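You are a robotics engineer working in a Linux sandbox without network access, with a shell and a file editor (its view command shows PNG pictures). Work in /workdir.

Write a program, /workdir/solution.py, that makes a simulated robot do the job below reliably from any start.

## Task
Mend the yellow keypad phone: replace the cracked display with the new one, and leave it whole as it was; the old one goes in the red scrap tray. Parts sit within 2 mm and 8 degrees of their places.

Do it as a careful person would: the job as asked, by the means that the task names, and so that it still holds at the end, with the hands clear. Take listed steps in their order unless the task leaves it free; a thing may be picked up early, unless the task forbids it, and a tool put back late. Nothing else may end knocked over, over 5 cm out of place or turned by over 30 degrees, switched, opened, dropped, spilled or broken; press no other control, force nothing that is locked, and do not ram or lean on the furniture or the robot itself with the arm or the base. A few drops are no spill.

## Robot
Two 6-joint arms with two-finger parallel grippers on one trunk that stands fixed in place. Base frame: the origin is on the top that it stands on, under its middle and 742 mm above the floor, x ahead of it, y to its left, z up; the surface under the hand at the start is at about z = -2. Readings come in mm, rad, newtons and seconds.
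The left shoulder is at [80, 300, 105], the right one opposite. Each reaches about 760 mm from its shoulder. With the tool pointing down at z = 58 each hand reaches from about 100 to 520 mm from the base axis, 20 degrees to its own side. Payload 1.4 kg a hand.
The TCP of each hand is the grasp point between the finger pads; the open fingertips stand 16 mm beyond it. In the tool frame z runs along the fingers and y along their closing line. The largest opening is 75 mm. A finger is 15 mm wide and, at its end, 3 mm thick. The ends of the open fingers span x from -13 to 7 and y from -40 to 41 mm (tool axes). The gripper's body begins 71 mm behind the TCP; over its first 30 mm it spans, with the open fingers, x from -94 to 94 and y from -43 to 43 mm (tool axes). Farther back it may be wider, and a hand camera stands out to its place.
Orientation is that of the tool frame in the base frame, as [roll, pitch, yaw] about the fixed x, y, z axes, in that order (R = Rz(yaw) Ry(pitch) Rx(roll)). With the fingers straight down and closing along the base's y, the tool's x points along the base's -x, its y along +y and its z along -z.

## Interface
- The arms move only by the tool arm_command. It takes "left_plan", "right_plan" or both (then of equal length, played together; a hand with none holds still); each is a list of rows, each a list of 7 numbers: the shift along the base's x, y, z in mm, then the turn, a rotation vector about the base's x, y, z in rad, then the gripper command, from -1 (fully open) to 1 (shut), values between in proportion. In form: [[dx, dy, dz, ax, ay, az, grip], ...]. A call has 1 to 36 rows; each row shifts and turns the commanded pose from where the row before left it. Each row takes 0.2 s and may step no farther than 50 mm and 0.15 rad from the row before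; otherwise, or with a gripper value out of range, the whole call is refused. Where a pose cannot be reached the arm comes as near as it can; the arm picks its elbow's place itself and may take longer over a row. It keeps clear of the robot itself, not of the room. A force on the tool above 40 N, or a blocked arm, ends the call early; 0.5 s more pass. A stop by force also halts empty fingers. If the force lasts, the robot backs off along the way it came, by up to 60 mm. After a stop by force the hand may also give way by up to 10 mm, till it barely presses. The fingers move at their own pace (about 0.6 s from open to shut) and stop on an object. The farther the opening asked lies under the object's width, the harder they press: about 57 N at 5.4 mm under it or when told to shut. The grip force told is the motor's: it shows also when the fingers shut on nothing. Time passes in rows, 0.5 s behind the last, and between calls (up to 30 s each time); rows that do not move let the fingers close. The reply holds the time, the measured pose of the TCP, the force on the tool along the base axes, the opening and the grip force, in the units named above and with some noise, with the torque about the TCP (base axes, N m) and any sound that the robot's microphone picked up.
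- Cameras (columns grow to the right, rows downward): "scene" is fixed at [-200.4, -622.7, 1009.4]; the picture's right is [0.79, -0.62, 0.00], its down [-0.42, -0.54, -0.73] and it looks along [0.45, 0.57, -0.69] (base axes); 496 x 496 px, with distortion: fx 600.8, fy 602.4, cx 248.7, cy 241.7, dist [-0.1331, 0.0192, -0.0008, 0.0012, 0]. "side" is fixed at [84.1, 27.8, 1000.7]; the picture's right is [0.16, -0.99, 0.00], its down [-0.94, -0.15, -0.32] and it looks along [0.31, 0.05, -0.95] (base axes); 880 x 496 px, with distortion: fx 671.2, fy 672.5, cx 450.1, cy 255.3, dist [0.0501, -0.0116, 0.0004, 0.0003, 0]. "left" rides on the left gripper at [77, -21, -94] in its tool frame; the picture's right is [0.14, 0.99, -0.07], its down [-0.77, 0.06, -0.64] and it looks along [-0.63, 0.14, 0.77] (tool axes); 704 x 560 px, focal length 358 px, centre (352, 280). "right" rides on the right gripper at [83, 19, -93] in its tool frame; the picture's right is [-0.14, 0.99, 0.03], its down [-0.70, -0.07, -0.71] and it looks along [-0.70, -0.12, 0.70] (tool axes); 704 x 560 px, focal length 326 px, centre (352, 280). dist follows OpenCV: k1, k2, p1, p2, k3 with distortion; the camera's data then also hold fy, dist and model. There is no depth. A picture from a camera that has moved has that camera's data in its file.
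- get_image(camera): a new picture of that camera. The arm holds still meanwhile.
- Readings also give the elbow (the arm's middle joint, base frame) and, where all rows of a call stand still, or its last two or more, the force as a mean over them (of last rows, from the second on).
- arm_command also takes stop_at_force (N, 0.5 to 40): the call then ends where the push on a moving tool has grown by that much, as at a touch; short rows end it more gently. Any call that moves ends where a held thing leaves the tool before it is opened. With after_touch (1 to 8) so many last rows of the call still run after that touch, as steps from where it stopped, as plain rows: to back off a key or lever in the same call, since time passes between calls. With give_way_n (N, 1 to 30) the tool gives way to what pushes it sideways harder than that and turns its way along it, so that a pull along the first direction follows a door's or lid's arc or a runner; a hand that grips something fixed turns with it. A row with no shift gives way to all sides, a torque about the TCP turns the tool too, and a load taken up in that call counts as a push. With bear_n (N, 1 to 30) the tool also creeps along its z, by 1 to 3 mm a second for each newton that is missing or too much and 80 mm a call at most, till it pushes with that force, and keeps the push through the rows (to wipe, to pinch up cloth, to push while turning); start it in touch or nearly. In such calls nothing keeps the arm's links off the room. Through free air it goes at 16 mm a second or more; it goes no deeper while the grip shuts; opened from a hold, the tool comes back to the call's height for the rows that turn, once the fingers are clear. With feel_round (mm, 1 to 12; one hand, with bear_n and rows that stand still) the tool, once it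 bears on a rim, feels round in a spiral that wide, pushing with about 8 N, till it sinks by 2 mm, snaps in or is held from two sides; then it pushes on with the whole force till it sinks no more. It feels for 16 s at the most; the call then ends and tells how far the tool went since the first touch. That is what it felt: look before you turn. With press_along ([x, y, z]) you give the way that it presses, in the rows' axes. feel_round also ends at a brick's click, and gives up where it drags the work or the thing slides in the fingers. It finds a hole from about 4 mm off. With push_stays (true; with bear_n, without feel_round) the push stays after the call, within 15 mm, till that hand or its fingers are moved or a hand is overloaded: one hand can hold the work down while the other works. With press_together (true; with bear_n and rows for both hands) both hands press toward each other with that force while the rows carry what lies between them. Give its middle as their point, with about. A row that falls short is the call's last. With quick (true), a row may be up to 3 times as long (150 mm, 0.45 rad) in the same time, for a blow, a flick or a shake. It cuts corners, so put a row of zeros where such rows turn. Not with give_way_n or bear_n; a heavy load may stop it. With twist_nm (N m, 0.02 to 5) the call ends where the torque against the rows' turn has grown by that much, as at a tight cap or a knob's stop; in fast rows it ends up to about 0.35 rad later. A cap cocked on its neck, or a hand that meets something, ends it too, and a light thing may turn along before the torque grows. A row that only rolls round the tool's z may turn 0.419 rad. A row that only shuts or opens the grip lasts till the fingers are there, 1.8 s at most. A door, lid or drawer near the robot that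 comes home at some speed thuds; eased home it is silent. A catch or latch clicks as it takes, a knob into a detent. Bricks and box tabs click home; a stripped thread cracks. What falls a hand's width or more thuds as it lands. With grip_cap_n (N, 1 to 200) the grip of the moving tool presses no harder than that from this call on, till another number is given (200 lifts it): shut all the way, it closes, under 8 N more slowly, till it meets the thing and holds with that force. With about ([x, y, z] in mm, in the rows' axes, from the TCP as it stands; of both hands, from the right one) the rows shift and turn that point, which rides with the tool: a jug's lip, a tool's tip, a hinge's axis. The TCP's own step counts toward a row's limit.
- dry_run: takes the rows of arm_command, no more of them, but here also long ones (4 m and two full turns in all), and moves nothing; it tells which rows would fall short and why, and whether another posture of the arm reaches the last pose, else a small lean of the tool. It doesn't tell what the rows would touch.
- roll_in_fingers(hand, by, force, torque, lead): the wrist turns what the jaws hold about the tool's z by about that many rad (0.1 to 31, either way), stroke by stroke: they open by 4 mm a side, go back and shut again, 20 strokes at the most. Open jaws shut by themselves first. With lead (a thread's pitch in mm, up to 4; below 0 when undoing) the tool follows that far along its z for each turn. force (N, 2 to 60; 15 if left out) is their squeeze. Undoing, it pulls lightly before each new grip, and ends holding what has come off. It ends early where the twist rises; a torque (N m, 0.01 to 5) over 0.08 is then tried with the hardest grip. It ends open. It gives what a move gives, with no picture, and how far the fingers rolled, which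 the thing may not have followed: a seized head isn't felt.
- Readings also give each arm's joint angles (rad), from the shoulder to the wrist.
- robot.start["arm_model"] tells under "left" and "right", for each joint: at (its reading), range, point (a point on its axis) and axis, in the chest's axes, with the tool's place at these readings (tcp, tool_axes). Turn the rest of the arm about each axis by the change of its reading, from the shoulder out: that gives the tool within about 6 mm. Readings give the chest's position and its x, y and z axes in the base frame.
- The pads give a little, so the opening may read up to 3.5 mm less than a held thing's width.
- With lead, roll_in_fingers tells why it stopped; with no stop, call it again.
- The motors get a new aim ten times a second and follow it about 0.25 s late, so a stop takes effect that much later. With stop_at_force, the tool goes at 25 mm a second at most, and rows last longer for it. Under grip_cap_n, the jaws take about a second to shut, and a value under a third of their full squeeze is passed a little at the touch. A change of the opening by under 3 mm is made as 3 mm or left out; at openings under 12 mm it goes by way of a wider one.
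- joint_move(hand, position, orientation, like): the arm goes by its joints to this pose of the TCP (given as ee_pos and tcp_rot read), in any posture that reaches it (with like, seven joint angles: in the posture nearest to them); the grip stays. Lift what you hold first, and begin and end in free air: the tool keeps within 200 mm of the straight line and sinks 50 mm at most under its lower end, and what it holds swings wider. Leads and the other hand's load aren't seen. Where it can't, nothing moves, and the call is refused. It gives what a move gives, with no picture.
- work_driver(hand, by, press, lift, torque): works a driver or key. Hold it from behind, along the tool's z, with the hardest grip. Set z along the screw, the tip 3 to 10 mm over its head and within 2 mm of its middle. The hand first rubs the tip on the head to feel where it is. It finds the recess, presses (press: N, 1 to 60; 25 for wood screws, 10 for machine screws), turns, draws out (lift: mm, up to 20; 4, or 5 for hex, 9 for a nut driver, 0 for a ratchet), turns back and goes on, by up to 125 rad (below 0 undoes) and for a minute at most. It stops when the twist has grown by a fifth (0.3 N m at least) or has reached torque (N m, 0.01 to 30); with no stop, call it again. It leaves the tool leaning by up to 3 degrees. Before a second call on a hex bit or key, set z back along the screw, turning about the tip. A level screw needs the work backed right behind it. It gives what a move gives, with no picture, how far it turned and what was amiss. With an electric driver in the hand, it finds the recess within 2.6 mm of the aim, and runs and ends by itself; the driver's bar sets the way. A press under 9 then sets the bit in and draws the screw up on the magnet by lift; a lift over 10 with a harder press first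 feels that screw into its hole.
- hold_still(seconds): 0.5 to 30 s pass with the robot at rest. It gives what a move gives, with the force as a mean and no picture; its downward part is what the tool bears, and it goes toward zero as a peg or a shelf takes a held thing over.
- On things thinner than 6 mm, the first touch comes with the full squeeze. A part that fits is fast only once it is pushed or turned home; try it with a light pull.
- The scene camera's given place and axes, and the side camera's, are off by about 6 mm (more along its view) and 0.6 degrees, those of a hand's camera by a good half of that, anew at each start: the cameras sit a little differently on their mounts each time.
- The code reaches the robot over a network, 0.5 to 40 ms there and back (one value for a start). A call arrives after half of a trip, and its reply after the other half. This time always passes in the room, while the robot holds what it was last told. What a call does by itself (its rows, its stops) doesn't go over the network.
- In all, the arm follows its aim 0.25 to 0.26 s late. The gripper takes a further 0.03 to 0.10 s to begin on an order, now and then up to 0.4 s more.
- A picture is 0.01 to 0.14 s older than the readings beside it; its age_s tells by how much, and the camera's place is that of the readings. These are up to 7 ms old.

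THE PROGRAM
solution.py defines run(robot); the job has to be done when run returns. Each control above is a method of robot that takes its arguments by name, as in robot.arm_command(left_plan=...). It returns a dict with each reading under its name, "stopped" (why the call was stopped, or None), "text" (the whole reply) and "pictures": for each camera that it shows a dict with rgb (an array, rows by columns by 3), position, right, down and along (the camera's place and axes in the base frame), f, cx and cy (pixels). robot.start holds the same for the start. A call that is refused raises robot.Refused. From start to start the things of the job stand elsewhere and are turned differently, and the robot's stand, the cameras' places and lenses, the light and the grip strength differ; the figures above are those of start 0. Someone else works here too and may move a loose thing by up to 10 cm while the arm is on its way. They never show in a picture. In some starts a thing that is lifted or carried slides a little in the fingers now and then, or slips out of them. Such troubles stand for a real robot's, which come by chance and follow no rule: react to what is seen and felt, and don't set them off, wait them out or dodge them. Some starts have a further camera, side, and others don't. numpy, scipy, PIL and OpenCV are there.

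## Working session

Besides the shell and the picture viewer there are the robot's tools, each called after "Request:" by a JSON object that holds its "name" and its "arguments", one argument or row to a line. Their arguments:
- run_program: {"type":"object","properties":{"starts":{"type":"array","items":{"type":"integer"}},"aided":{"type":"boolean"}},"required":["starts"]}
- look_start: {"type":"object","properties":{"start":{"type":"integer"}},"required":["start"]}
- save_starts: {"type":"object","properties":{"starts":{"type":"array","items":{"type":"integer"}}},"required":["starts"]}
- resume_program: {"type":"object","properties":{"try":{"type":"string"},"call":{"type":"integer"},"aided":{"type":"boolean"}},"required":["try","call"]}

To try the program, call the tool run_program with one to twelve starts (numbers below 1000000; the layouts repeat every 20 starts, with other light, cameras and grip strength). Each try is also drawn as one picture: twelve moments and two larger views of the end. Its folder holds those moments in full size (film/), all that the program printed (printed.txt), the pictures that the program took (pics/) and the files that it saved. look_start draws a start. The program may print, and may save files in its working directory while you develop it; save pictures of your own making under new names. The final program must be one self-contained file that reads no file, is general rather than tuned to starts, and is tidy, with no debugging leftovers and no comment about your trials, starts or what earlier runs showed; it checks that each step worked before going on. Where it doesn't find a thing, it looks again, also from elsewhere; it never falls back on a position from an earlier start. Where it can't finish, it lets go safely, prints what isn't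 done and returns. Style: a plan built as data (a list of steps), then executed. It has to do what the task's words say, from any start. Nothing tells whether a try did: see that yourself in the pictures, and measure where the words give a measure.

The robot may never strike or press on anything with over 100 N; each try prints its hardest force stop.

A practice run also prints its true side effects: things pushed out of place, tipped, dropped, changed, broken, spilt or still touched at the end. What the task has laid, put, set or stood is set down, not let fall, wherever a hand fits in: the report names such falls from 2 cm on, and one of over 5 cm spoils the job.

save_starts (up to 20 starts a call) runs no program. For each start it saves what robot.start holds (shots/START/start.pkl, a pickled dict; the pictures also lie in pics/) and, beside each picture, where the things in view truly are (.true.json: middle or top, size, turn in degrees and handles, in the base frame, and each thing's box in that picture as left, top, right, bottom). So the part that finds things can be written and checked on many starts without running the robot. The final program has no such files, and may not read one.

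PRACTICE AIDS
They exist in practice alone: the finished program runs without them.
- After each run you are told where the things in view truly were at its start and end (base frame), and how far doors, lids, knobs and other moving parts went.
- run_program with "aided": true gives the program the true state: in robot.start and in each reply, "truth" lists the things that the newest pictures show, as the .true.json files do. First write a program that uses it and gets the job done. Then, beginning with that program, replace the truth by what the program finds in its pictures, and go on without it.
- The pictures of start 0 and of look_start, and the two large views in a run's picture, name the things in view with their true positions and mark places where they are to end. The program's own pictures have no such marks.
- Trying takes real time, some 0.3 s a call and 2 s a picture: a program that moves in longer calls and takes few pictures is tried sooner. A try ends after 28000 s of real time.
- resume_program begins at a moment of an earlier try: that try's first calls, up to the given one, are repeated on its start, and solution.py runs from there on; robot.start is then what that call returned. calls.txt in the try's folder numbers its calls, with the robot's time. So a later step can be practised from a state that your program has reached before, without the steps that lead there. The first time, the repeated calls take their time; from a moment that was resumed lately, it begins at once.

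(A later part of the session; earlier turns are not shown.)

```bash
cd /workdir && ls && wc -l prog/*.py && cat prog/a_head.py
```

```text
ba.py
build.sh
dev.py
dl.sh
ed.py
exp
exp.sh
fake.py
lg.sh
mont.py
pics
plot.py
prog
prog_v1
prog_v2
prog_v3
pv.py
res.py
runs
shots
sm.sh
solution.py
src
start0
tmp
  110 prog/a_head.py
  192 prog/b_models.py
  275 prog/c_vision.py
  162 prog/d_arm.py
  845 prog/e_work.py
   69 prog/z_debug.py
 1653 total
"""Replace the cracked display of the yellow keypad phone.

The left hand does the whole job under its own camera.  Things are found by
matching simple solid models to the picture, and since the arm's readings are
off by millimetres and degrees, every exact move is corrected by what is seen.

Lengths are in mm, angles in rad, forces in N.  A pose is a 4x4 matrix.  The
"hand" frame lies between the fingertips; it has the base's axes when the
fingers point straight down.
"""
from collections import namedtuple
from contextlib import suppress
from dataclasses import dataclass
from types import SimpleNamespace

import cv2
import numpy as np
from numpy.linalg import inv, norm
from scipy.spatial.transform import Rotation

# Each step is a method of Job and what it works on.
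PLAN = [
    ("calibrate", "camera"),
    ("measure", "phone"),
    ("survey", "bench"),
    ("park", "cover"),
    ("park", "battery"),
    ("park", "antenna"),
    ("park", "speaker"),
    ("park", "cradle"),
    ("park", "board"),
    ("scrap", "cracked display"),
    ("lay_in", "new display"),
    ("mount", "board"),
    ("snap_on", "cradle"),
    ("snap_on", "speaker"),
    ("snap_on", "antenna"),
    ("mount", "battery"),
    ("snap_on", "cover"),
]
ATTEMPTS = 10


class Mishap(Exception):
    """A step did not work out; it may be tried again."""


# ---------------------------------------------------------------- poses

def pose(position=(0, 0, 0), turn=(0, 0, 0)):
    """Pose from a position and a rotation vector or matrix."""
    turn = np.asarray(turn, float)
    result = np.eye(4)
    result[:3, :3] = turn if turn.ndim == 2 else cv2.Rodrigues(turn)[0]
    result[:3, 3] = position
    return result


def pose_from_axes(position, axes):
    return pose(position, Rotation.from_matrix(np.transpose(axes)).as_matrix())


def apply(frame, points):
    return np.asarray(points, float) @ frame[:3, :3].T + frame[:3, 3]


def difference(to, origin):
    """Shift and rotation vector, in base axes, that lead from origin to `to`."""
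    turn = Rotation.from_matrix(to[:3, :3] @ origin[:3, :3].T)
    return np.r_[to[:3, 3] - origin[:3, 3], turn.as_rotvec()]


def offset(frame, origin):
    """Shift and rotation vector of a frame in the axes of origin."""
    return difference(inv(origin) @ frame, np.eye(4))


def shifted(frame, step):
    return pose(frame[:3, 3] + step[:3], (pose(turn=step[3:]) @ frame)[:3, :3])


def raised(frame, height):
    return pose((0, 0, height)) @ frame


def at_height(frame, z):
    return raised(frame, z - frame[2, 3])


def heading(frame):
    return np.arctan2(frame[1, 0], frame[0, 0])


def levelled(frame):
    return pose(frame[:3, 3], (0, 0, heading(frame)))


def reversed_ends(frame):
    return frame @ pose(turn=(0, 0, np.pi))


def tilt(frame):
    return np.arccos(min(frame[2, 2], 1))


def distance(a, b):
    """Distance between two frames, seen from above."""
    return norm(a[:2, 3] - b[:2, 3])
```

```bash
cd /workdir && cat prog/e_work.py | sed -n 1,420p
```

```text
# ---------------------------------------------------------------- seeing

# Places in the jig's frame from where the bench round it is overlooked.
OUTLOOKS = [(10, 130), (-70, 110), (-150, 40), (-150, -130), (-70, -130), (10, -120), (0, -190)]
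ALL_ROUND = np.radians(np.arange(-180, 180, 10))


class Bench:
    """What is known about the things on the bench and the hand's true place among them."""

    def __init__(self, robot):
        self.robot = robot
        self.arm = Arm(robot)
        picture = self.picture()
        camera = pose_from_axes(picture["position"],
                                [picture[axis] for axis in ("right", "down", "along")])
        self.mounting = inv(self.arm.pose) @ camera     # the camera in the hand frame
        self.bias = np.zeros(6)                         # of the arm's readings
        self.parts = {part.name: part for part in phone_parts()}
        self.jig = Thing("jig", JIG, pose=pose())
        self.tray = Thing("scrap tray", TRAY, rests_at=4)
        self.ribs = []
        self.table = None
        self.held = None
        self.hold = None                                # the held part in the hand frame
        self.latched = True                             # the phone in its jig

    def bias_axes(self, frame):
        """The readings' tilt turns with the arm's base, their roll lies along the fingers."""
        return np.c_[pose(turn=(0, 0, self.arm.bearing(frame)))[:3, :2], frame[:3, 2]]

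    def error(self, reading):
        return np.r_[self.bias[:3], self.bias_axes(reading) @ self.bias[3:]]

    @property
    def hand(self):
        return shifted(self.arm.pose, self.error(self.arm.pose))

    def reading(self, hand):
        """What the arm reads when the hand truly has this pose."""
        return shifted(hand, -self.error(shifted(hand, -self.error(hand))))

    def learn_hand(self, hand):
        error = difference(hand, self.arm.pose)
        self.bias = np.r_[error[:3], np.linalg.solve(self.bias_axes(self.arm.pose), error[3:])]

    def rescale(self, factor):
        """Correct the size of the phone, and with it the distance from which it is seen."""
        for thing in [self.jig, *self.parts.values()]:
            thing.scale *= factor
        sight_line = (self.hand @ self.mounting - self.jig.pose)[:3, 3]
        self.learn_hand(pose((factor - 1) * sight_line) @ self.hand)

    def seat(self, part):
        return self.jig.pose @ pose(np.multiply(part.origin, part.scale))

    def where(self, thing):
        if thing is self.held:
            return self.hand @ self.hold
        return self.seat(thing) if thing.seated else thing.pose

    def is_near_seat(self, part, within):
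        return distance(self.where(part), self.seat(part)) < within

    def phone(self):
        return [self.jig] + [part for part in self.parts.values() if part.seated]

    def solids(self, things, moves=False):
        return [solid for thing in things if thing
                for solid in placed(thing.solids, self.where(thing), moves)]

    def screens(self):
        """What travels with the camera and hides a part of its view."""
        return placed(hand_model(self.arm.opening), self.hand) + self.solids([self.held])

    def known(self):
        return [thing for thing in (self.jig, self.tray, *self.parts.values())
                if self.where(thing) is not None]

    def backdrop(self, *without):
        """Everything that may be in a picture, but for some things."""
        others = [thing for thing in self.known() if thing not in without]
        return self.solids(others) + placed(hand_model(self.arm.opening), self.hand)

    def ground(self, points, *without):
        """Height of the table, or of what is known to stand on it, at some points."""
        heights = np.full(points.shape[:-1], self.jig.pose[2, 3])
        for thing in {*self.known(), *self.ribs} - {*without}:
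            frame = self.where(thing)
            local = apply(inv(frame), points)[..., :2]
            for solid in thing.solids:
                low, high = solid.corners.min(axis=0), solid.corners.max(axis=0)
                over = ((low[:2] < local) & (local < high[:2])).all(axis=-1)
                heights[over] = np.maximum(heights[over], frame[2, 3] + high[2])
        return heights

    def picture(self):
        return self.robot.get_image(camera="left")["pictures"]["left"]

    def look(self):
        return View(self.picture(), self.hand @ self.mounting)

    def sights(self, view, things):
        return [(view, self.backdrop(*things) + self.solids(things, moves=True))]

    def sight_jig(self, view, things):
        """Correct the hand's pose by where the jig and what it holds appear."""
        hand, sights = self.hand, self.sights(view, things)
        for reach, needed in ((24, 0.75), (70, 0.55)):
            moved, share = fit(sights, hand, (6, 6, 6, 0.015, 0.015, 0.02), reach)
            if share > needed:
                self.learn_hand(hand @ inv(moved) @ hand)
                view.camera = self.hand @ self.mounting
                return
        raise Mishap("the jig was not recognised")

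    def track(self, view, part):
        """Correct the pose of a held or loose part; tells whether it was seen."""
        guess = self.where(part)
        laid = {} if part.fallen else dict(rise=0.1 if self.is_near_seat(part, 5) else 8, margin=0.07)
        for reach, needed in ((16, 0.8), (60, 0.62)):
            if part is self.held:
                found, share = fit(self.sights(view, [part]), guess,
                                   (2, 0.4, 1.5, 0.01, 0.05, 0.01), reach)
            else:
                found, share = fit_lying(view, part.solids, self.backdrop(part), guess, reach,
                                         **laid)
            if share > needed:
                if part is self.held:
                    self.hold = inv(self.hand) @ found
                part.pose = found
                return True
        return False

    def look_closely(self, part):
        """Take a picture; near the jig, or round a fallen part, correct the hand's pose by it."""
        view = self.look()
        if distance(self.hand, self.jig.pose) < 65 and not (part and part.fallen):
            self.sight_jig(view, self.phone())
        elif distance(self.hand, self.jig.pose) < 150 and part and part.fallen:
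            with suppress(Mishap):
                self.sight_jig(view, self.phone())
        return view

    def see(self, part=None):
        """Bring the hand's pose and that of the part up to date."""
        view = self.look_closely(part)
        if part and not part.seated and not self.track(view, part):
            raise Mishap(f"the {part.name} is not where it was")

    def in_sight(self, view, height):
        """Middle of what a view shows at some height above the table, turned like the jig."""
        camera = view.camera[:3, 3]
        ray = apply(self.hand, (-15, 0, 0)) - camera
        point = camera + ray * (self.jig.pose[2, 3] + height - camera[2]) / ray[2]
        return pose(point, self.jig.pose[:3, :3])

    def recognise(self, view, solids, backdrop, heights):
        """Pose and share of outline found of the best match for the solids anywhere in view."""
        results = [(None, 0.0)]
        for height in heights:
            near = self.in_sight(view, height)
            for score, guess in likely_places(view, solids, near, 170, ALL_ROUND, self.screens()):
                for guess in (guess, reversed_ends(guess)) if score > 0.3 else ():
                    found, share = fit_lying(view, solids, backdrop, guess, 40)
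                    if tilt(found) < 0.7 and abs(found[2, 3] - near[2, 3]) < 40:
                        results.append((found, share))
        return max(results, key=lambda result: result[1])

    def spot(self, view, thing):
        """Search a whole picture for the tray or a loose part; gives a score if it is found."""
        if thing is self.tray:
            turns = np.radians(np.arange(-45, 45, 9))
            places = likely_places(view, thing.solids, self.in_sight(view, thing.rests_at), 170,
                                   turns, self.backdrop(thing), count=1, cell=4)
            score, found = places[0] if places else (0.0, None)
        else:
            found, score = self.recognise(view, thing.solids, self.backdrop(thing),
                                          (2, 14, 30) if thing.fallen else (6,))
        if score < (0.55 if thing is self.tray else 0.68):
            return 0.0
        thing.pose = found
        return score

    def spot_ribs(self, view, near, radius):
        """Scores and poses of the parts mat's ribs round a place."""
        turns = np.radians(np.arange(-30, 31, 3))
        places = likely_places(view, RIB, near, radius, turns, self.backdrop(), count=6, cell=1.2)
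        return [place for place in places if place[0] > 0.48]


# ---------------------------------------------------------------- handling

CLOSE = np.array([1.6, 1.6, 2.5, 0.035, 0.035, 0.03])
EXACT = np.array([1.0, 1.0, 1.8, 0.02, 0.02, 0.012])
AMPLE_ROOM = 9              # for a fingertip beside a part
TABLE_MARGIN = (13, 19)     # before and beside a part that is laid on the table


class Handler(Bench):
    """Taking, carrying, pressing and setting down."""

    def phone_top(self):
        height = max(solid.corners[:, 2].max() for solid in self.solids(self.phone()))
        return at_height(self.jig.pose, height)

    def clear_height(self):
        """Height of the hand at which it passes over the phone; loads are carried low."""
        top = max(self.phone_top()[2, 3], self.jig.pose[2, 3] + 34 * self.jig.scale)
        if not self.held:
            return top + 16
        lowest = min(solid.corners[:, 2].min() for solid in self.solids([self.held]))
        return top + 7 + max(0, self.hand[2, 3] - lowest)

    def is_roomy(self, hand):
        """Whether the hand and its camera keep away from the robot's own body."""
        camera = hand @ self.mounting
        return (distance(camera, self.arm.base) > 105 and distance(camera, pose()) > 60
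                and distance(hand, self.arm.base) > 150)

    def travel(self, goal):
        self.arm.travel(self.arm.leaned(self.reading(goal)))

    def go(self, goal):
        """Move to a pose, keeping above whatever lies between."""
        if distance(self.hand, goal) > 12:
            height = self.clear_height()
            for corner in (self.hand, goal):
                if corner[2, 3] < height - 2:
                    self.travel(at_height(corner, height))
        self.travel(goal)

    def rise(self, height):
        self.arm.ease(self.arm.leaned(raised(self.arm.pose, height)), pace=4)

    def outlook(self, frame):
        """A place near this one from where to look round."""
        radius = distance(frame, self.arm.base)
        outward = np.r_[(frame - self.arm.base)[:2, 3] / radius, 0]
        frame = pose(outward * (np.clip(radius, 195, 370) - radius)) @ frame
        while not self.is_roomy(frame) or frame[0, 3] < 130:
            frame = pose((10, 0, 0)) @ frame
        return at_height(frame, self.clear_height() if self.held else self.jig.pose[2, 3] + 95)

    def search(self, thing):
        """Look for a thing from round its last place, and then all over the bench."""
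        frames = [self.jig.pose @ pose((x, y, 0)) for x, y in OUTLOOKS]
        if thing.pose is not None:
            last = pose(thing.pose[:3, 3], self.jig.pose[:3, :3])
            frames[:0] = [last @ pose((x, y, 0))
                          for x, y in ((-50, 0), (-60, 60), (-60, -60), (-120, 0))]
        for frame in frames:
            self.go(self.outlook(frame))
            if self.spot(self.look(), thing):
                return
        raise Mishap(f"the {thing.name} was not found")

    def approach(self, thing):
        """Come to stand over the tray or a loose part, wherever it has got to."""
        if thing.pose is None:
            self.search(thing)
        for _ in range(4):
            expected = thing.pose
            short = np.clip(distance(expected, self.arm.base) - 420, 0, 40)
            self.go(at_height(levelled(expected) @ pose((-short, 0, 0)), self.clear_height()))
            view = self.look_closely(thing)
            if not (thing is not self.tray and self.track(view, thing) or self.spot(view, thing)):
                self.search(thing)
            elif distance(thing.pose, expected) < 15:
                return
        raise Mishap(f"the {thing.name} does not stay in sight")

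    def align(self, goal, part, tolerance):
        """Bring the hand to goal(), which changes with what is seen; tells whether it got there."""
        for _ in range(6):
            self.arm.settle(self.reading(goal()), 0.8 * tolerance[:3])
            self.see(part)
            if np.all(np.abs(offset(self.hand, goal())) < tolerance):
                return True
        return False

    def feel_down(self, goal, farthest):
        """Go down past a pose until something bears the hand; tells whether it rests there."""
        goal = self.reading(goal)
        for depth in np.arange(3.5, farthest + 1, 3.5):
            self.arm.ease(raised(goal, -depth), swing=(1.1, 1.0), strokes=4, pace=1.6)
            if self.arm.pose[2, 3] > goal[2, 3] - depth + 2.5:
                self.arm.ease(at_height(goal, self.arm.pose[2, 3] - 1), swing=(1.0, 0.8))
                return True
        return False

    def lower(self, goal):
        if not self.feel_down(goal, 17.5):
            raise Mishap("nothing was felt under the hand")

    def pinch(self, part, squeeze):
        """Close on a part; if the fingers miss it, they do not go on far."""
        self.arm.grip(2 * part.extent[1] - (2.6 if squeeze < 10 else 5.8), squeeze)
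        if not self.feels(part):
            part.pose, part.seated = self.where(part), False
            raise Mishap(f"the fingers missed the {part.name}")

    def bed_down(self, part):
        """Close lightly on a thin part, and press the fingertips down along its edges."""
        self.pinch(part, 6)
        self.arm.ease(at_height(self.arm.goal, self.arm.pose[2, 3] - 1), strokes=4)
        self.arm.ease(at_height(self.arm.goal, self.arm.pose[2, 3]), pull=-20, strokes=4)

    def press(self):
        """Push down harder and harder; tells whether a catch was heard to snap."""
        rest = self.arm.goal
        for force in range(8, 33, 4):
            if "snap" in self.arm.sounds:
                break
            self.arm.ease(rest, pull=-force)
        self.arm.ease(at_height(rest, self.arm.pose[2, 3]))
        return "snap" in self.arm.sounds

    def span(self, part):
        """Opening at which the fingers pass a part; round a display they stay over the deck."""
        tight = part.fallen or "display" in part.name and self.is_near_seat(part, 10)
        return 2 * part.extent[1] + (6 if tight else 12)

    def feels(self, part):
        return self.arm.squeeze > 3.5 and -3 < self.arm.opening - 2 * part.extent[1] < 1.3

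    def holds_well(self, part, slack=1.0):
        """Whether the part sits in the fingers so that it can be put into its seat."""
        x, _, z, *turn = offset(inv(self.hold), part.grip)
        return max(abs(x) / 5, abs(z) / part.leeway, norm(turn) / 0.15) < slack

    def finger_room(self, part, shifts):
        """Places along a fallen part, and the room for a fingertip on either side of each,
        if the part were moved by each of the shifts."""
        reach = max(part.extent[0] - 8, 0)
        places = np.r_[part.grip[0, 3], np.linspace(-reach, reach, 11)]
        place, side, gap, along = np.meshgrid(places, (-1, 1), np.arange(1, 16, 1.5), (-7, 0, 7, 13),
                                              indexing="ij")
        tips = np.stack([place + along, side * (part.extent[1] + gap), (along - 7).clip(0)], axis=-1)
        tips = apply(part.pose, tips) + np.reshape(shifts, (-1, 1, 1, 1, 1, 3))
        free = self.ground(tips, part) < tips[..., :1, :, 2] + max(part.handle[2], 1.5)
        return places, 1.5 * np.cumprod(free.all(axis=-1), axis=-1).sum(axis=-1)

    def best_place(self, part):
        """Where to put the hand over a fallen part, and the room for the fingertips there."""
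        places, (sides,) = self.finger_room(part, (0, 0, 0))
        sides = sides.clip(0, AMPLE_ROOM + 3)
        best = np.argmax(sides.min(axis=1) + 0.3 * sides.max(axis=1)
                         - 0.05 * np.abs(places - places[0]))
        aside = np.clip(0.25 * (sides[best, 1] - sides[best, 0]), -1.2, 1.2)
        return (places[best], aside), sides[best].min()

    def best_shift(self, part):
        """An untried step, not uphill, toward a place with room for the fingers, and that room."""
        xs, ys = (0, 8, 16, 24, 32, 48, 64, 80, 100), (0, 3, 6, 10, 16, 24, 36)
        shifts = np.array([(x, y, 0) for x in np.union1d(xs, np.negative(xs))
                           for y in np.union1d(ys, np.negative(ys)) if x or y])
        shifts = shifts @ levelled(part.pose)[:3, :3].T
        body = apply(part.pose, grid(0, 1, 0.25).reshape(-1, 3) * (part.extent - 2))
        bottom = np.maximum(body[:, 2] + 1, self.ground(body, part))
        way = body + np.multiply.outer((0.25, 0.5, 0.75, 1), shifts)[:, :, None]
        climb = (self.ground(way, part) - bottom).max(axis=(0, 2)).clip(0, 2)
        sides = self.finger_room(part, shifts)[1]
        room = sides.min(axis=2).max(axis=1).clip(0, AMPLE_ROOM + 3)
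        lengths = norm(shifts, axis=1)
        steps = shifts * np.minimum(1, 0.8 * part.extent[0] / lengths)[:, None]
        cost = 6 * climb + 0.05 * lengths - room - 0.5 * sides.mean(axis=(1, 2))
        cost += [0.05 * self.strain(pose(shift) @ part.pose) for shift in shifts]
        cost += sum(3 * (norm(part.pose[:3, 3] + steps - old, axis=1) < 10) for old in part.tried)
        return steps[cost.argmin()], room[cost.argmin()]

    def make_room(self, part):
        """Drag a fallen part away from what hinders the fingers; their tips slide half the way."""
        for count in range(4):
            shift, room = self.best_shift(part)
            if self.best_place(part)[1] >= np.clip(room, 4, AMPLE_ROOM) and (count or part.misses < 2):
                return
            part.tried += (part.pose[:3, 3] + shift,)
            self.touch(levelled(part.pose @ pose((0, 0, part.extent[2]))))
            self.arm.ease(pose(2 * shift) @ raised(self.arm.goal, -5), strokes=4)
            part.pose = pose(shift) @ part.pose
            self.recover()
            self.arm.grip(self.span(part))
            self.approach(part)

    def grip_for(self, part):
        """The hand's pose in the part's frame, and whether it can be taken up exactly.

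        Where it cannot, or need not be, the fingers simply go as deep as they get.
        """
        def leaned(grip, frame, bend):
            above = self.reading(raised(frame @ grip, 14))
            return grip @ inv(above) @ self.arm.leaned(above, bend)

        fine = leaned(part.grip, self.seat(part), LEAST_BEND)
        if part.fallen:
            fine[:2, 3] = self.best_place(part)[0]
        steady = not part.fallen and not self.is_near_seat(part, 30)
        grip = leaned(fine, self.where(part), STEADY_BEND if steady else LEAST_BEND)
        if tilt(grip) > tilt(fine) + 0.07:
            return at_height(grip, -2.5), False
        if part.name == "cracked display" or (
                part.fallen and (part.is_thin or tilt(part.pose) > 0.1 or part.misses > 1)):
            return at_height(grip, -1.6), False
        return grip, True

    def take(self, part):
        """Get a part into the fingers and clear of what it lay on."""
        if self.held is not part:
            self.grasp(part)
            self.lift(part)
        if self.may_be_caught(part, within=30):
            self.require_parted(part)
        self.see(part)

    def may_be_caught(self, part, within=5):
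        return part.snaps and not part.load and self.is_near_seat(part, within)

    def grasp(self, part):
        self.arm.grip(self.span(part))
```

```bash
cd /workdir && cat prog/e_work.py | sed -n 420,850p
```

```text
        self.arm.grip(self.span(part))
        if not part.seated:
            self.approach(part)
            part.fallen &= not self.is_near_seat(part, 4)
        if part.fallen:
            self.make_room(part)
        part.misses += 1
        grip, exact = self.grip_for(part)
        if abs(self.arm.width - self.span(part)) > 3:
            self.arm.grip(self.span(part))
        clearance = part.extent[2] - grip[2, 3] + (7 if exact else 9)
        self.go(raised(self.where(part) @ grip, clearance + 5))
        tolerance = CLOSE * (self.span(part) - 2 * part.extent[1]) / 6
        if not self.align(lambda: self.where(part) @ raised(grip, clearance), part, tolerance):
            raise Mishap(f"the hand does not come to rest over the {part.name}")
        if exact:
            tolerance = np.r_[1.5, 1.5, 0.55 * part.leeway, CLOSE[3:]]
            if not self.align(lambda: self.where(part) @ grip, part, tolerance):
                raise Mishap(f"the fingers do not come to rest beside the {part.name}")
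        elif part.fallen and self.feel_down(part.pose @ grip, 3.5):
            if offset(self.hand, part.pose)[2] > max(part.extent[2], 3.5):
                raise Mishap(f"something keeps the fingers from the {part.name}")
            if part.is_thin:
                self.bed_down(part)
        else:
            self.arm.ease(self.reading(self.where(part) @ grip), swing=(1.1, 0.9), strokes=4)
        self.pinch(part, part.squeeze)
        self.see(part)
        self.hold, self.held = inv(self.hand) @ self.where(part), part
        part.seated = part.fallen = False

    def unsnap(self, part):
        """Pull a little harder each time, so that only the weakest catch opens."""
        start, self.arm.sounds = self.arm.pose, ""
        for force in np.geomspace(4, 36, 30):
            self.arm.tug(start, force, part.rocking)
            if "pop" in self.arm.sounds or self.arm.pose[2, 3] > start[2, 3] + 5:
                self.latched &= self.arm.sounds.count("pop") < 2
                return
        raise Mishap(f"the {part.name} does not come off")

    def lift(self, part):
        start = self.arm.pose
        if self.may_be_caught(part):
            self.unsnap(part)
        self.arm.goal = self.arm.pose
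        height = max(start[2, 3] + part.entry + 5, self.arm.pose[2, 3] - 10)
        self.arm.ease(self.arm.leaned(at_height(start, height)), pace=3)
        if not self.feels(part):
            raise Mishap(f"the {part.name} slipped")
        part.misses, part.tried = 0, ()

    def require_parted(self, part):
        """Check that the rest of the phone has stayed in the jig under the lifted part."""
        if part.name == "cover":
            self.travel(self.seat(part) @ pose((25, 0, part.entry + 6)) @ inv(self.hold))
        rest, spread = self.phone()[1:], (1, 1, 2, 0.01, 0.02, 0.01)
        for _ in range(4):
            view = self.look()
            self.sight_jig(view, [self.jig])
            self.track(view, part)
            stayed = fit(self.sights(view, rest), self.seat(part), spread)[1]
            if stayed > 0.6:
                return
            self.attach(part, rest)
            if fit(self.sights(view, [part]), self.where(part), spread)[1] > max(0.7, stayed + 0.5):
                self.latched = False
                raise Mishap("the phone has come out of the jig")
            self.attach(part, [])
            self.rise(3)

    def attach(self, part, load):
        """Note which parts hang on this one; those that no longer do are in their seats."""
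        for piece in (*part.load, *load):
            piece.pose, piece.seated = None, piece not in load
        part.load = tuple(load)

    def release(self):
        part = self.held
        part.pose, self.held = self.where(part), None
        self.arm.grip(self.span(part))
        self.rise(part.extent[2] - offset(self.hand, part.pose)[2] + 7)

    def set_down(self, spot):
        """Lower the held part onto a spot, let go, and see that it lies there."""
        part, goal = self.held, spot @ inv(self.hold)
        above = self.reading(raised(goal, 14))
        goal = goal @ inv(above) @ self.arm.leaned(above)
        self.go(raised(goal, 18))
        self.arm.settle(self.reading(raised(goal, 12)))
        self.lower(goal)
        self.release()
        self.see(part)

    def strain(self, spot):
        """How far a spot lies outside the range in which the arm works best."""
        radius = distance(spot, self.arm.base)
        return max(radius - 340, 220 - radius, 0)

    def effort(self, part, spot):
        """How little a spot suits a part: far off, awkward for the arm, or over several ribs."""
        ribs = sum(np.all(np.abs((inv(spot) @ rib.pose)[:2, 3]) < part.extent[:2] + 20)
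                   for rib in self.ribs)
        return distance(spot, self.jig.pose) + 2 * self.strain(spot) + 90 * ribs ** 2

    def usable(self, hand):
        return self.is_roomy(hand) and self.arm.reaches(self.reading(raised(hand, 25)))

    def board_rib(self):
        """The rib kept for the board, which is hard to take off the table again."""
        ribs = [rib for rib in self.ribs if self.usable(rib.pose)]
        if not ribs:
            raise Mishap("no rib of the parts mat was found in reach")
        return min(ribs, key=lambda rib: self.effort(self.parts["board"], rib.pose))

    def free_place(self, part):
        """A rib (or None for the bare table) and the spot on it where the held part can lie.

        The mat and the way to it are kept free as long as there is room elsewhere.
        """
        kept = self.board_rib()
        if part.name == "board":
            return kept, kept.pose
        taken = [(inv(other.pose), other.extent[:2]) for other in self.known()
                 if other is not part and not other.seated]
        taken.append((inv(kept.pose), self.parts["board"].extent[:2]))
        mat = [(inv(rib.pose), MAT_ROUND_RIB) for rib in self.ribs]
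        places = [(0, rib, rib.pose @ pose((x, 0, 0))) for rib in self.ribs for x in part.rib_places]
        places += [(80 if y < -10 else 0, None, self.jig.pose @ pose((x, y, 0)))
                   for x in range(-210, 31, 10) for y in range(-130, 181, 10)]
        free = []
        for detour, rib, spot in places:
            room = part.extent[:2] + ((6, 12) if rib else TABLE_MARGIN)
            if (all(np.any(np.abs((into @ spot)[:2, 3]) > room + extent)
                    for into, extent in (taken if rib else taken + mat))
                    and (rib or self.table.is_bare(spot, *room))):
                free.append((detour + self.effort(part, spot), rib, spot))
        for _, rib, spot in sorted(free, key=lambda place: place[0]):
            if self.usable(spot @ inv(self.hold)):
                return rib, spot
        raise Mishap(f"there is no room for the {part.name}")

    def put_aside(self, part):
        """Lay the held part on a free place, after a look that the place is still there."""
        for _ in range(5):
            rib, spot = self.free_place(part)
            beside = spot @ pose((-15, 50 if rib else 0, 0)) @ inv(self.hold)
            self.go(at_height(beside, self.clear_height()))
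            view = self.look()
            self.track(view, part)
            if rib:
                for _, seen in self.spot_ribs(view, rib.pose, 25)[:1]:
                    spot, rib.pose = seen @ inv(rib.pose) @ spot, seen
                return self.set_down(spot)
            self.table.update(view, self.screens())
            if self.table.is_bare(spot, *part.extent[:2] + TABLE_MARGIN):
                return self.set_down(spot)
        raise Mishap(f"no place stays free for the {part.name}")

    def look_round(self, wanted=()):
        """Map the bare table and the mat's ribs, and keep the best sighting of wanted things."""
        ribs, best = [], {thing: (0.0, thing.pose) for thing in wanted}
        for x, y in OUTLOOKS:
            self.go(self.outlook(self.jig.pose @ pose((x, y, 0))))
            view = self.look()
            self.table.update(view, self.screens())
            ribs += self.spot_ribs(view, self.in_sight(view, 11), 130)
            for thing in wanted:
                if best[thing][0] < 0.9 and (score := self.spot(view, thing)) > best[thing][0]:
                    best[thing] = score, thing.pose
                thing.pose = best[thing][1]
        self.ribs = []
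        for _, frame in sorted(ribs, key=lambda rib: -rib[0]):
            in_row = any(50 < distance(frame, other) < 95 and abs(offset(other, frame)[5]) < 0.07
                         for _, other in ribs)
            if in_row and all(distance(frame, rib.pose) > 50 for rib in self.ribs):
                self.ribs.append(Thing("rib", RIB_ON_MAT, pose=frame))

    def hover(self, part, lean=pose()):
        """Hold a part just above its seat; one that sits askew is laid down and taken anew."""
        def goal():
            return raised(self.seat(part) @ lean @ inv(self.hold), part.entry)

        for _ in range(4):
            self.take(part)
            if part.load or self.holds_well(part):
                self.go(raised(goal(), 6))
                self.see(part)
                if not self.align(goal, part, EXACT):
                    raise Mishap(f"the {part.name} does not come to rest over its seat")
                if part.load or self.holds_well(part, slack=1.3):
                    self.arm.sounds = ""
                    return
            self.put_aside(part)
        raise Mishap(f"the {part.name} does not sit well in the fingers")

    def coax(self, part, tolerance, aside=pose()):
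        """Slide the held part, which rests on the phone, until it is seen right over its seat."""
        for _ in range(5):
            self.see(part)
            miss = difference(self.seat(part) @ aside, self.where(part))
            if norm(miss[:2]) < tolerance:
                return
            self.arm.ease(shifted(self.arm.goal, miss * (1, 1, 0, 0, 0, 1)), (1.1, 0.8), 4)

    def put_in(self, part, tolerance, aside=pose()):
        self.hover(part, aside)
        self.lower(self.seat(part) @ aside @ inv(self.hold))
        self.coax(part, tolerance, aside)

    def require_fit(self, part, sideways, height, angle):
        """Check that the part, as last seen, is no farther than this from its seat."""
        error = offset(self.where(part), self.seat(part))
        if norm(error[:2]) > sideways or error[2] > height or norm(error[3:]) > angle:
            raise Mishap(f"the {part.name} is not in its seat")

    def require_seated(self, part, sideways, angle):
        """Look at a part that was let go in its seat; if it stands proud, it appears shifted."""
        part.pose = at_height(part.pose, self.seat(part)[2, 3])
        self.see(part)
        self.require_fit(part, sideways, 1, angle)
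        part.seated = True

    def touch(self, top):
        """Rest the fingertips on a place on top of the phone or of a loose part."""
        self.arm.grip(16)
        self.go(raised(top, 18))
        self.align(lambda: raised(top, 12), None, CLOSE)
        self.lower(top)

    def secure_phone(self):
        """If the phone has come out of the jig's catch, put it back and press it home."""
        for part in self.parts.values():
            if part.load:
                self.put_in(part, 0.6)
                self.release()
                self.require_seated(part, 3.5, 0.08)
                self.attach(part, [])
        if not self.latched and not self.held:
            self.touch(self.phone_top())
            self.arm.sounds = ""
            if self.press():
                self.arm.sounds = ""
                self.press()
            self.rise(16)
            self.latched = True

    def recover(self):
        """Take stock after a mishap and get clear of whatever the hand touches."""
        self.arm.goal = self.arm.pose
        self.arm.ease(self.arm.pose)
        part = self.held
        if part and not self.feels(part):
            part.pose, part.fallen, self.held = self.where(part), True, None
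        if not self.held and self.arm.opening > 20:
            self.arm.grip(max(self.arm.width, self.arm.opening + 8))
        self.rise(np.clip(self.clear_height() - self.hand[2, 3], 0, 16))


# ---------------------------------------------------------------- the job

class Job(Handler):
    """The steps of PLAN.  Each one checks its result and can be begun again after a mishap."""

    def calibrate(self, _):
        """Find the camera's place on the hand from the fingers' outlines at several openings."""
        self.travel(self.arm.base @ pose((200, -95, 45)))
        sights = []
        for width in (15, 35, 55, FULL_OPENING):
            self.arm.grip(width)
            fingers = placed(hand_model(self.arm.opening), pose(), moves=True)
            sights.append((View(self.picture(), self.mounting), fingers))
        moved, share = fit(sights, self.mounting, (3, 3, 5, 0.002, 0.002, 0.002), 40)
        if share < 0.45:
            raise Mishap("the fingers were not recognised")
        self.mounting = self.mounting @ inv(moved) @ self.mounting

    def find_phone(self):
        solids = placed(self.solids(self.phone()), inv(self.jig.pose))
        for x, y in ((200, -95), (260, -160), (150, -160), (200, 20), (290, -60), (200, -250)):
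            self.travel(self.arm.base @ pose((x, y, 45)))
            found, share = self.recognise(self.look(), solids, self.screens(), (0,))
            if share > 0.7:
                self.jig.pose = levelled(found)
                self.learn_hand(self.jig.pose @ inv(found) @ self.hand)
                return
        raise Mishap("the phone was not found")

    def measure(self, _):
        """Find the phone; get its heading from the arm's moves and its size from a touch."""
        self.find_phone()
        seen, read = [], []
        for x, y in ((-40, 0), (-10, 35), (25, 0), (-10, -35)):
            self.travel(self.jig.pose @ pose((x, y, 72)))
            self.see()
            seen.append(offset(self.hand, self.jig.pose)[:2] @ (1, 1j))
            read.append(self.arm.pose[:2, 3] @ (1, 1j))
        stretch = np.polyfit(seen, read, 1)[0]
        if not 0.8 < abs(stretch) * self.jig.scale < 1.25:
            raise Mishap("what was taken for the phone has the wrong size")
        self.rescale(abs(stretch))
        hand, axes = inv(self.jig.pose) @ self.hand, pose(turn=(0, 0, np.angle(stretch)))
        self.jig.pose = pose((self.arm.pose - axes @ hand)[:3, 3]) @ axes
        self.learn_hand(self.jig.pose @ hand)

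        top = self.phone_top()
        self.touch(top)
        self.see()
        camera_height = (self.hand @ self.mounting - top)[2, 3]
        tips = apply(self.hand, slab(-5.6, 5.6, 9, 0, 0))[:, 2].min() - top[2, 3]
        self.rescale(1 - tips / camera_height)
        self.rise(16)
        self.arm.grip(FULL_OPENING)
        self.table = TableMap(self.look(), self.jig.pose)

    def survey(self, _):
        wanted = [self.tray, self.parts["new display"]]
        self.look_round(wanted)
        for thing in wanted:
            if thing.pose is None:
                self.search(thing)
        self.board_rib()

    def park(self, part):
        self.secure_phone()
        self.take(part)
        self.put_aside(part)

    def in_tray(self, part):
        """Whether a loose part lies with all its corners within the tray's rim."""
        if part.seated or part is self.held:
            return False
        corners = apply(inv(self.tray.pose) @ part.pose, part.solids[0].corners)
        return np.abs(corners[:, :2]).max() < 49 and corners[:, 2].max() < 14

    def scrap(self, part):
        if not (part.seated or part is self.held):
            self.approach(part)
        if not self.in_tray(part):
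            self.take(part)
            self.approach(self.tray)
            self.set_down(self.tray.pose)
        self.approach(self.tray)
        self.see(part)
        if not self.in_tray(part):
            raise Mishap(f"the {part.name} is not in the tray")

    def lay_in(self, part):
        """Put a display into its shallow pocket: one corner first, which finds the pocket's own."""
        corner = part.extent * (-1, 1, 0)

        def tipped(x, y, z, share):
            turn = share * np.radians([-2.5, -3, 0])
            return pose(corner + (x, y, z), turn) @ pose(-corner)

        self.hover(part, tipped(2.5, -2.5, 0, 1))
        sink = -0.6 - 1.2 * self.arm.give()[1]
        for frame, swing in ((tipped(2.5, -2.5, sink, 1), 1.0), (tipped(-6, 8, sink, 1), 1.0),
                             (tipped(-6, 8, sink, 0), 1.0), (tipped(0, 0, sink, 0), 0.7)):
            self.arm.ease(self.reading(self.seat(part) @ frame @ inv(self.hold)),
                          swing=(1.0, swing), strokes=4, pace=1.6)
        self.coax(part, 0.55)
        self.release()
        self.require_seated(part, 1.0, 0.04)

    def mount(self, part):
        """Lower the board onto the pins of its posts."""
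        self.put_in(part, 0.55)
        self.require_fit(part, 1.0, 1.0, 0.1)
        self.release()
        self.require_seated(part, 1.0, 0.04)

    def snap_on(self, part):
        """Press a part into its catch; those at the ends keep a little away from the cradle."""
        self.put_in(part, 0.9, aside=pose((0.012 * part.origin[0], 0, 0)))
        self.require_fit(part, 1.6, 2.7, 0.1)
        snapped = self.press()
        self.release()
        if not snapped:
            self.touch(raised(self.seat(part), part.extent[2]))
            snapped = self.press()
            self.rise(12)
            self.arm.grip(self.span(part))
        if not snapped:
            raise Mishap(f"the {part.name} does not snap in")
        self.require_seated(part, 2.0, 0.1)

    def withdraw(self):
        """Put down what is still held and take the hand away from the work."""
        if self.held:
            try:
                self.put_aside(self.held)
            except Mishap:
                self.recover()
        if self.held:
            self.lower(raised(self.hand, -12))
            self.release()
        self.go(self.outlook(self.hand @ pose((-40, 0, 0))))


def attempt(job, title, action):
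    """Do one step, beginning again after each mishap; tells whether it got done."""
    for count in range(ATTEMPTS):
        try:
            if count:
                job.recover()
            action()
            return True
        except (Mishap, job.robot.Refused) as mishap:
            print(f"{title}: {mishap}")
    return False


def run(robot):
    job = Job(robot)
    steps = list(PLAN)
    while steps:
        verb, name = steps[0]
        if not attempt(job, f"{verb} {name}", lambda: getattr(job, verb)(job.parts.get(name))):
            break
        steps.pop(0)
    attempt(job, "withdraw", job.withdraw)
    if steps:
        print("Not done:", ", ".join(" ".join(step) for step in steps))
    else:
        print("The phone is mended and the cracked display lies in the tray.")
```

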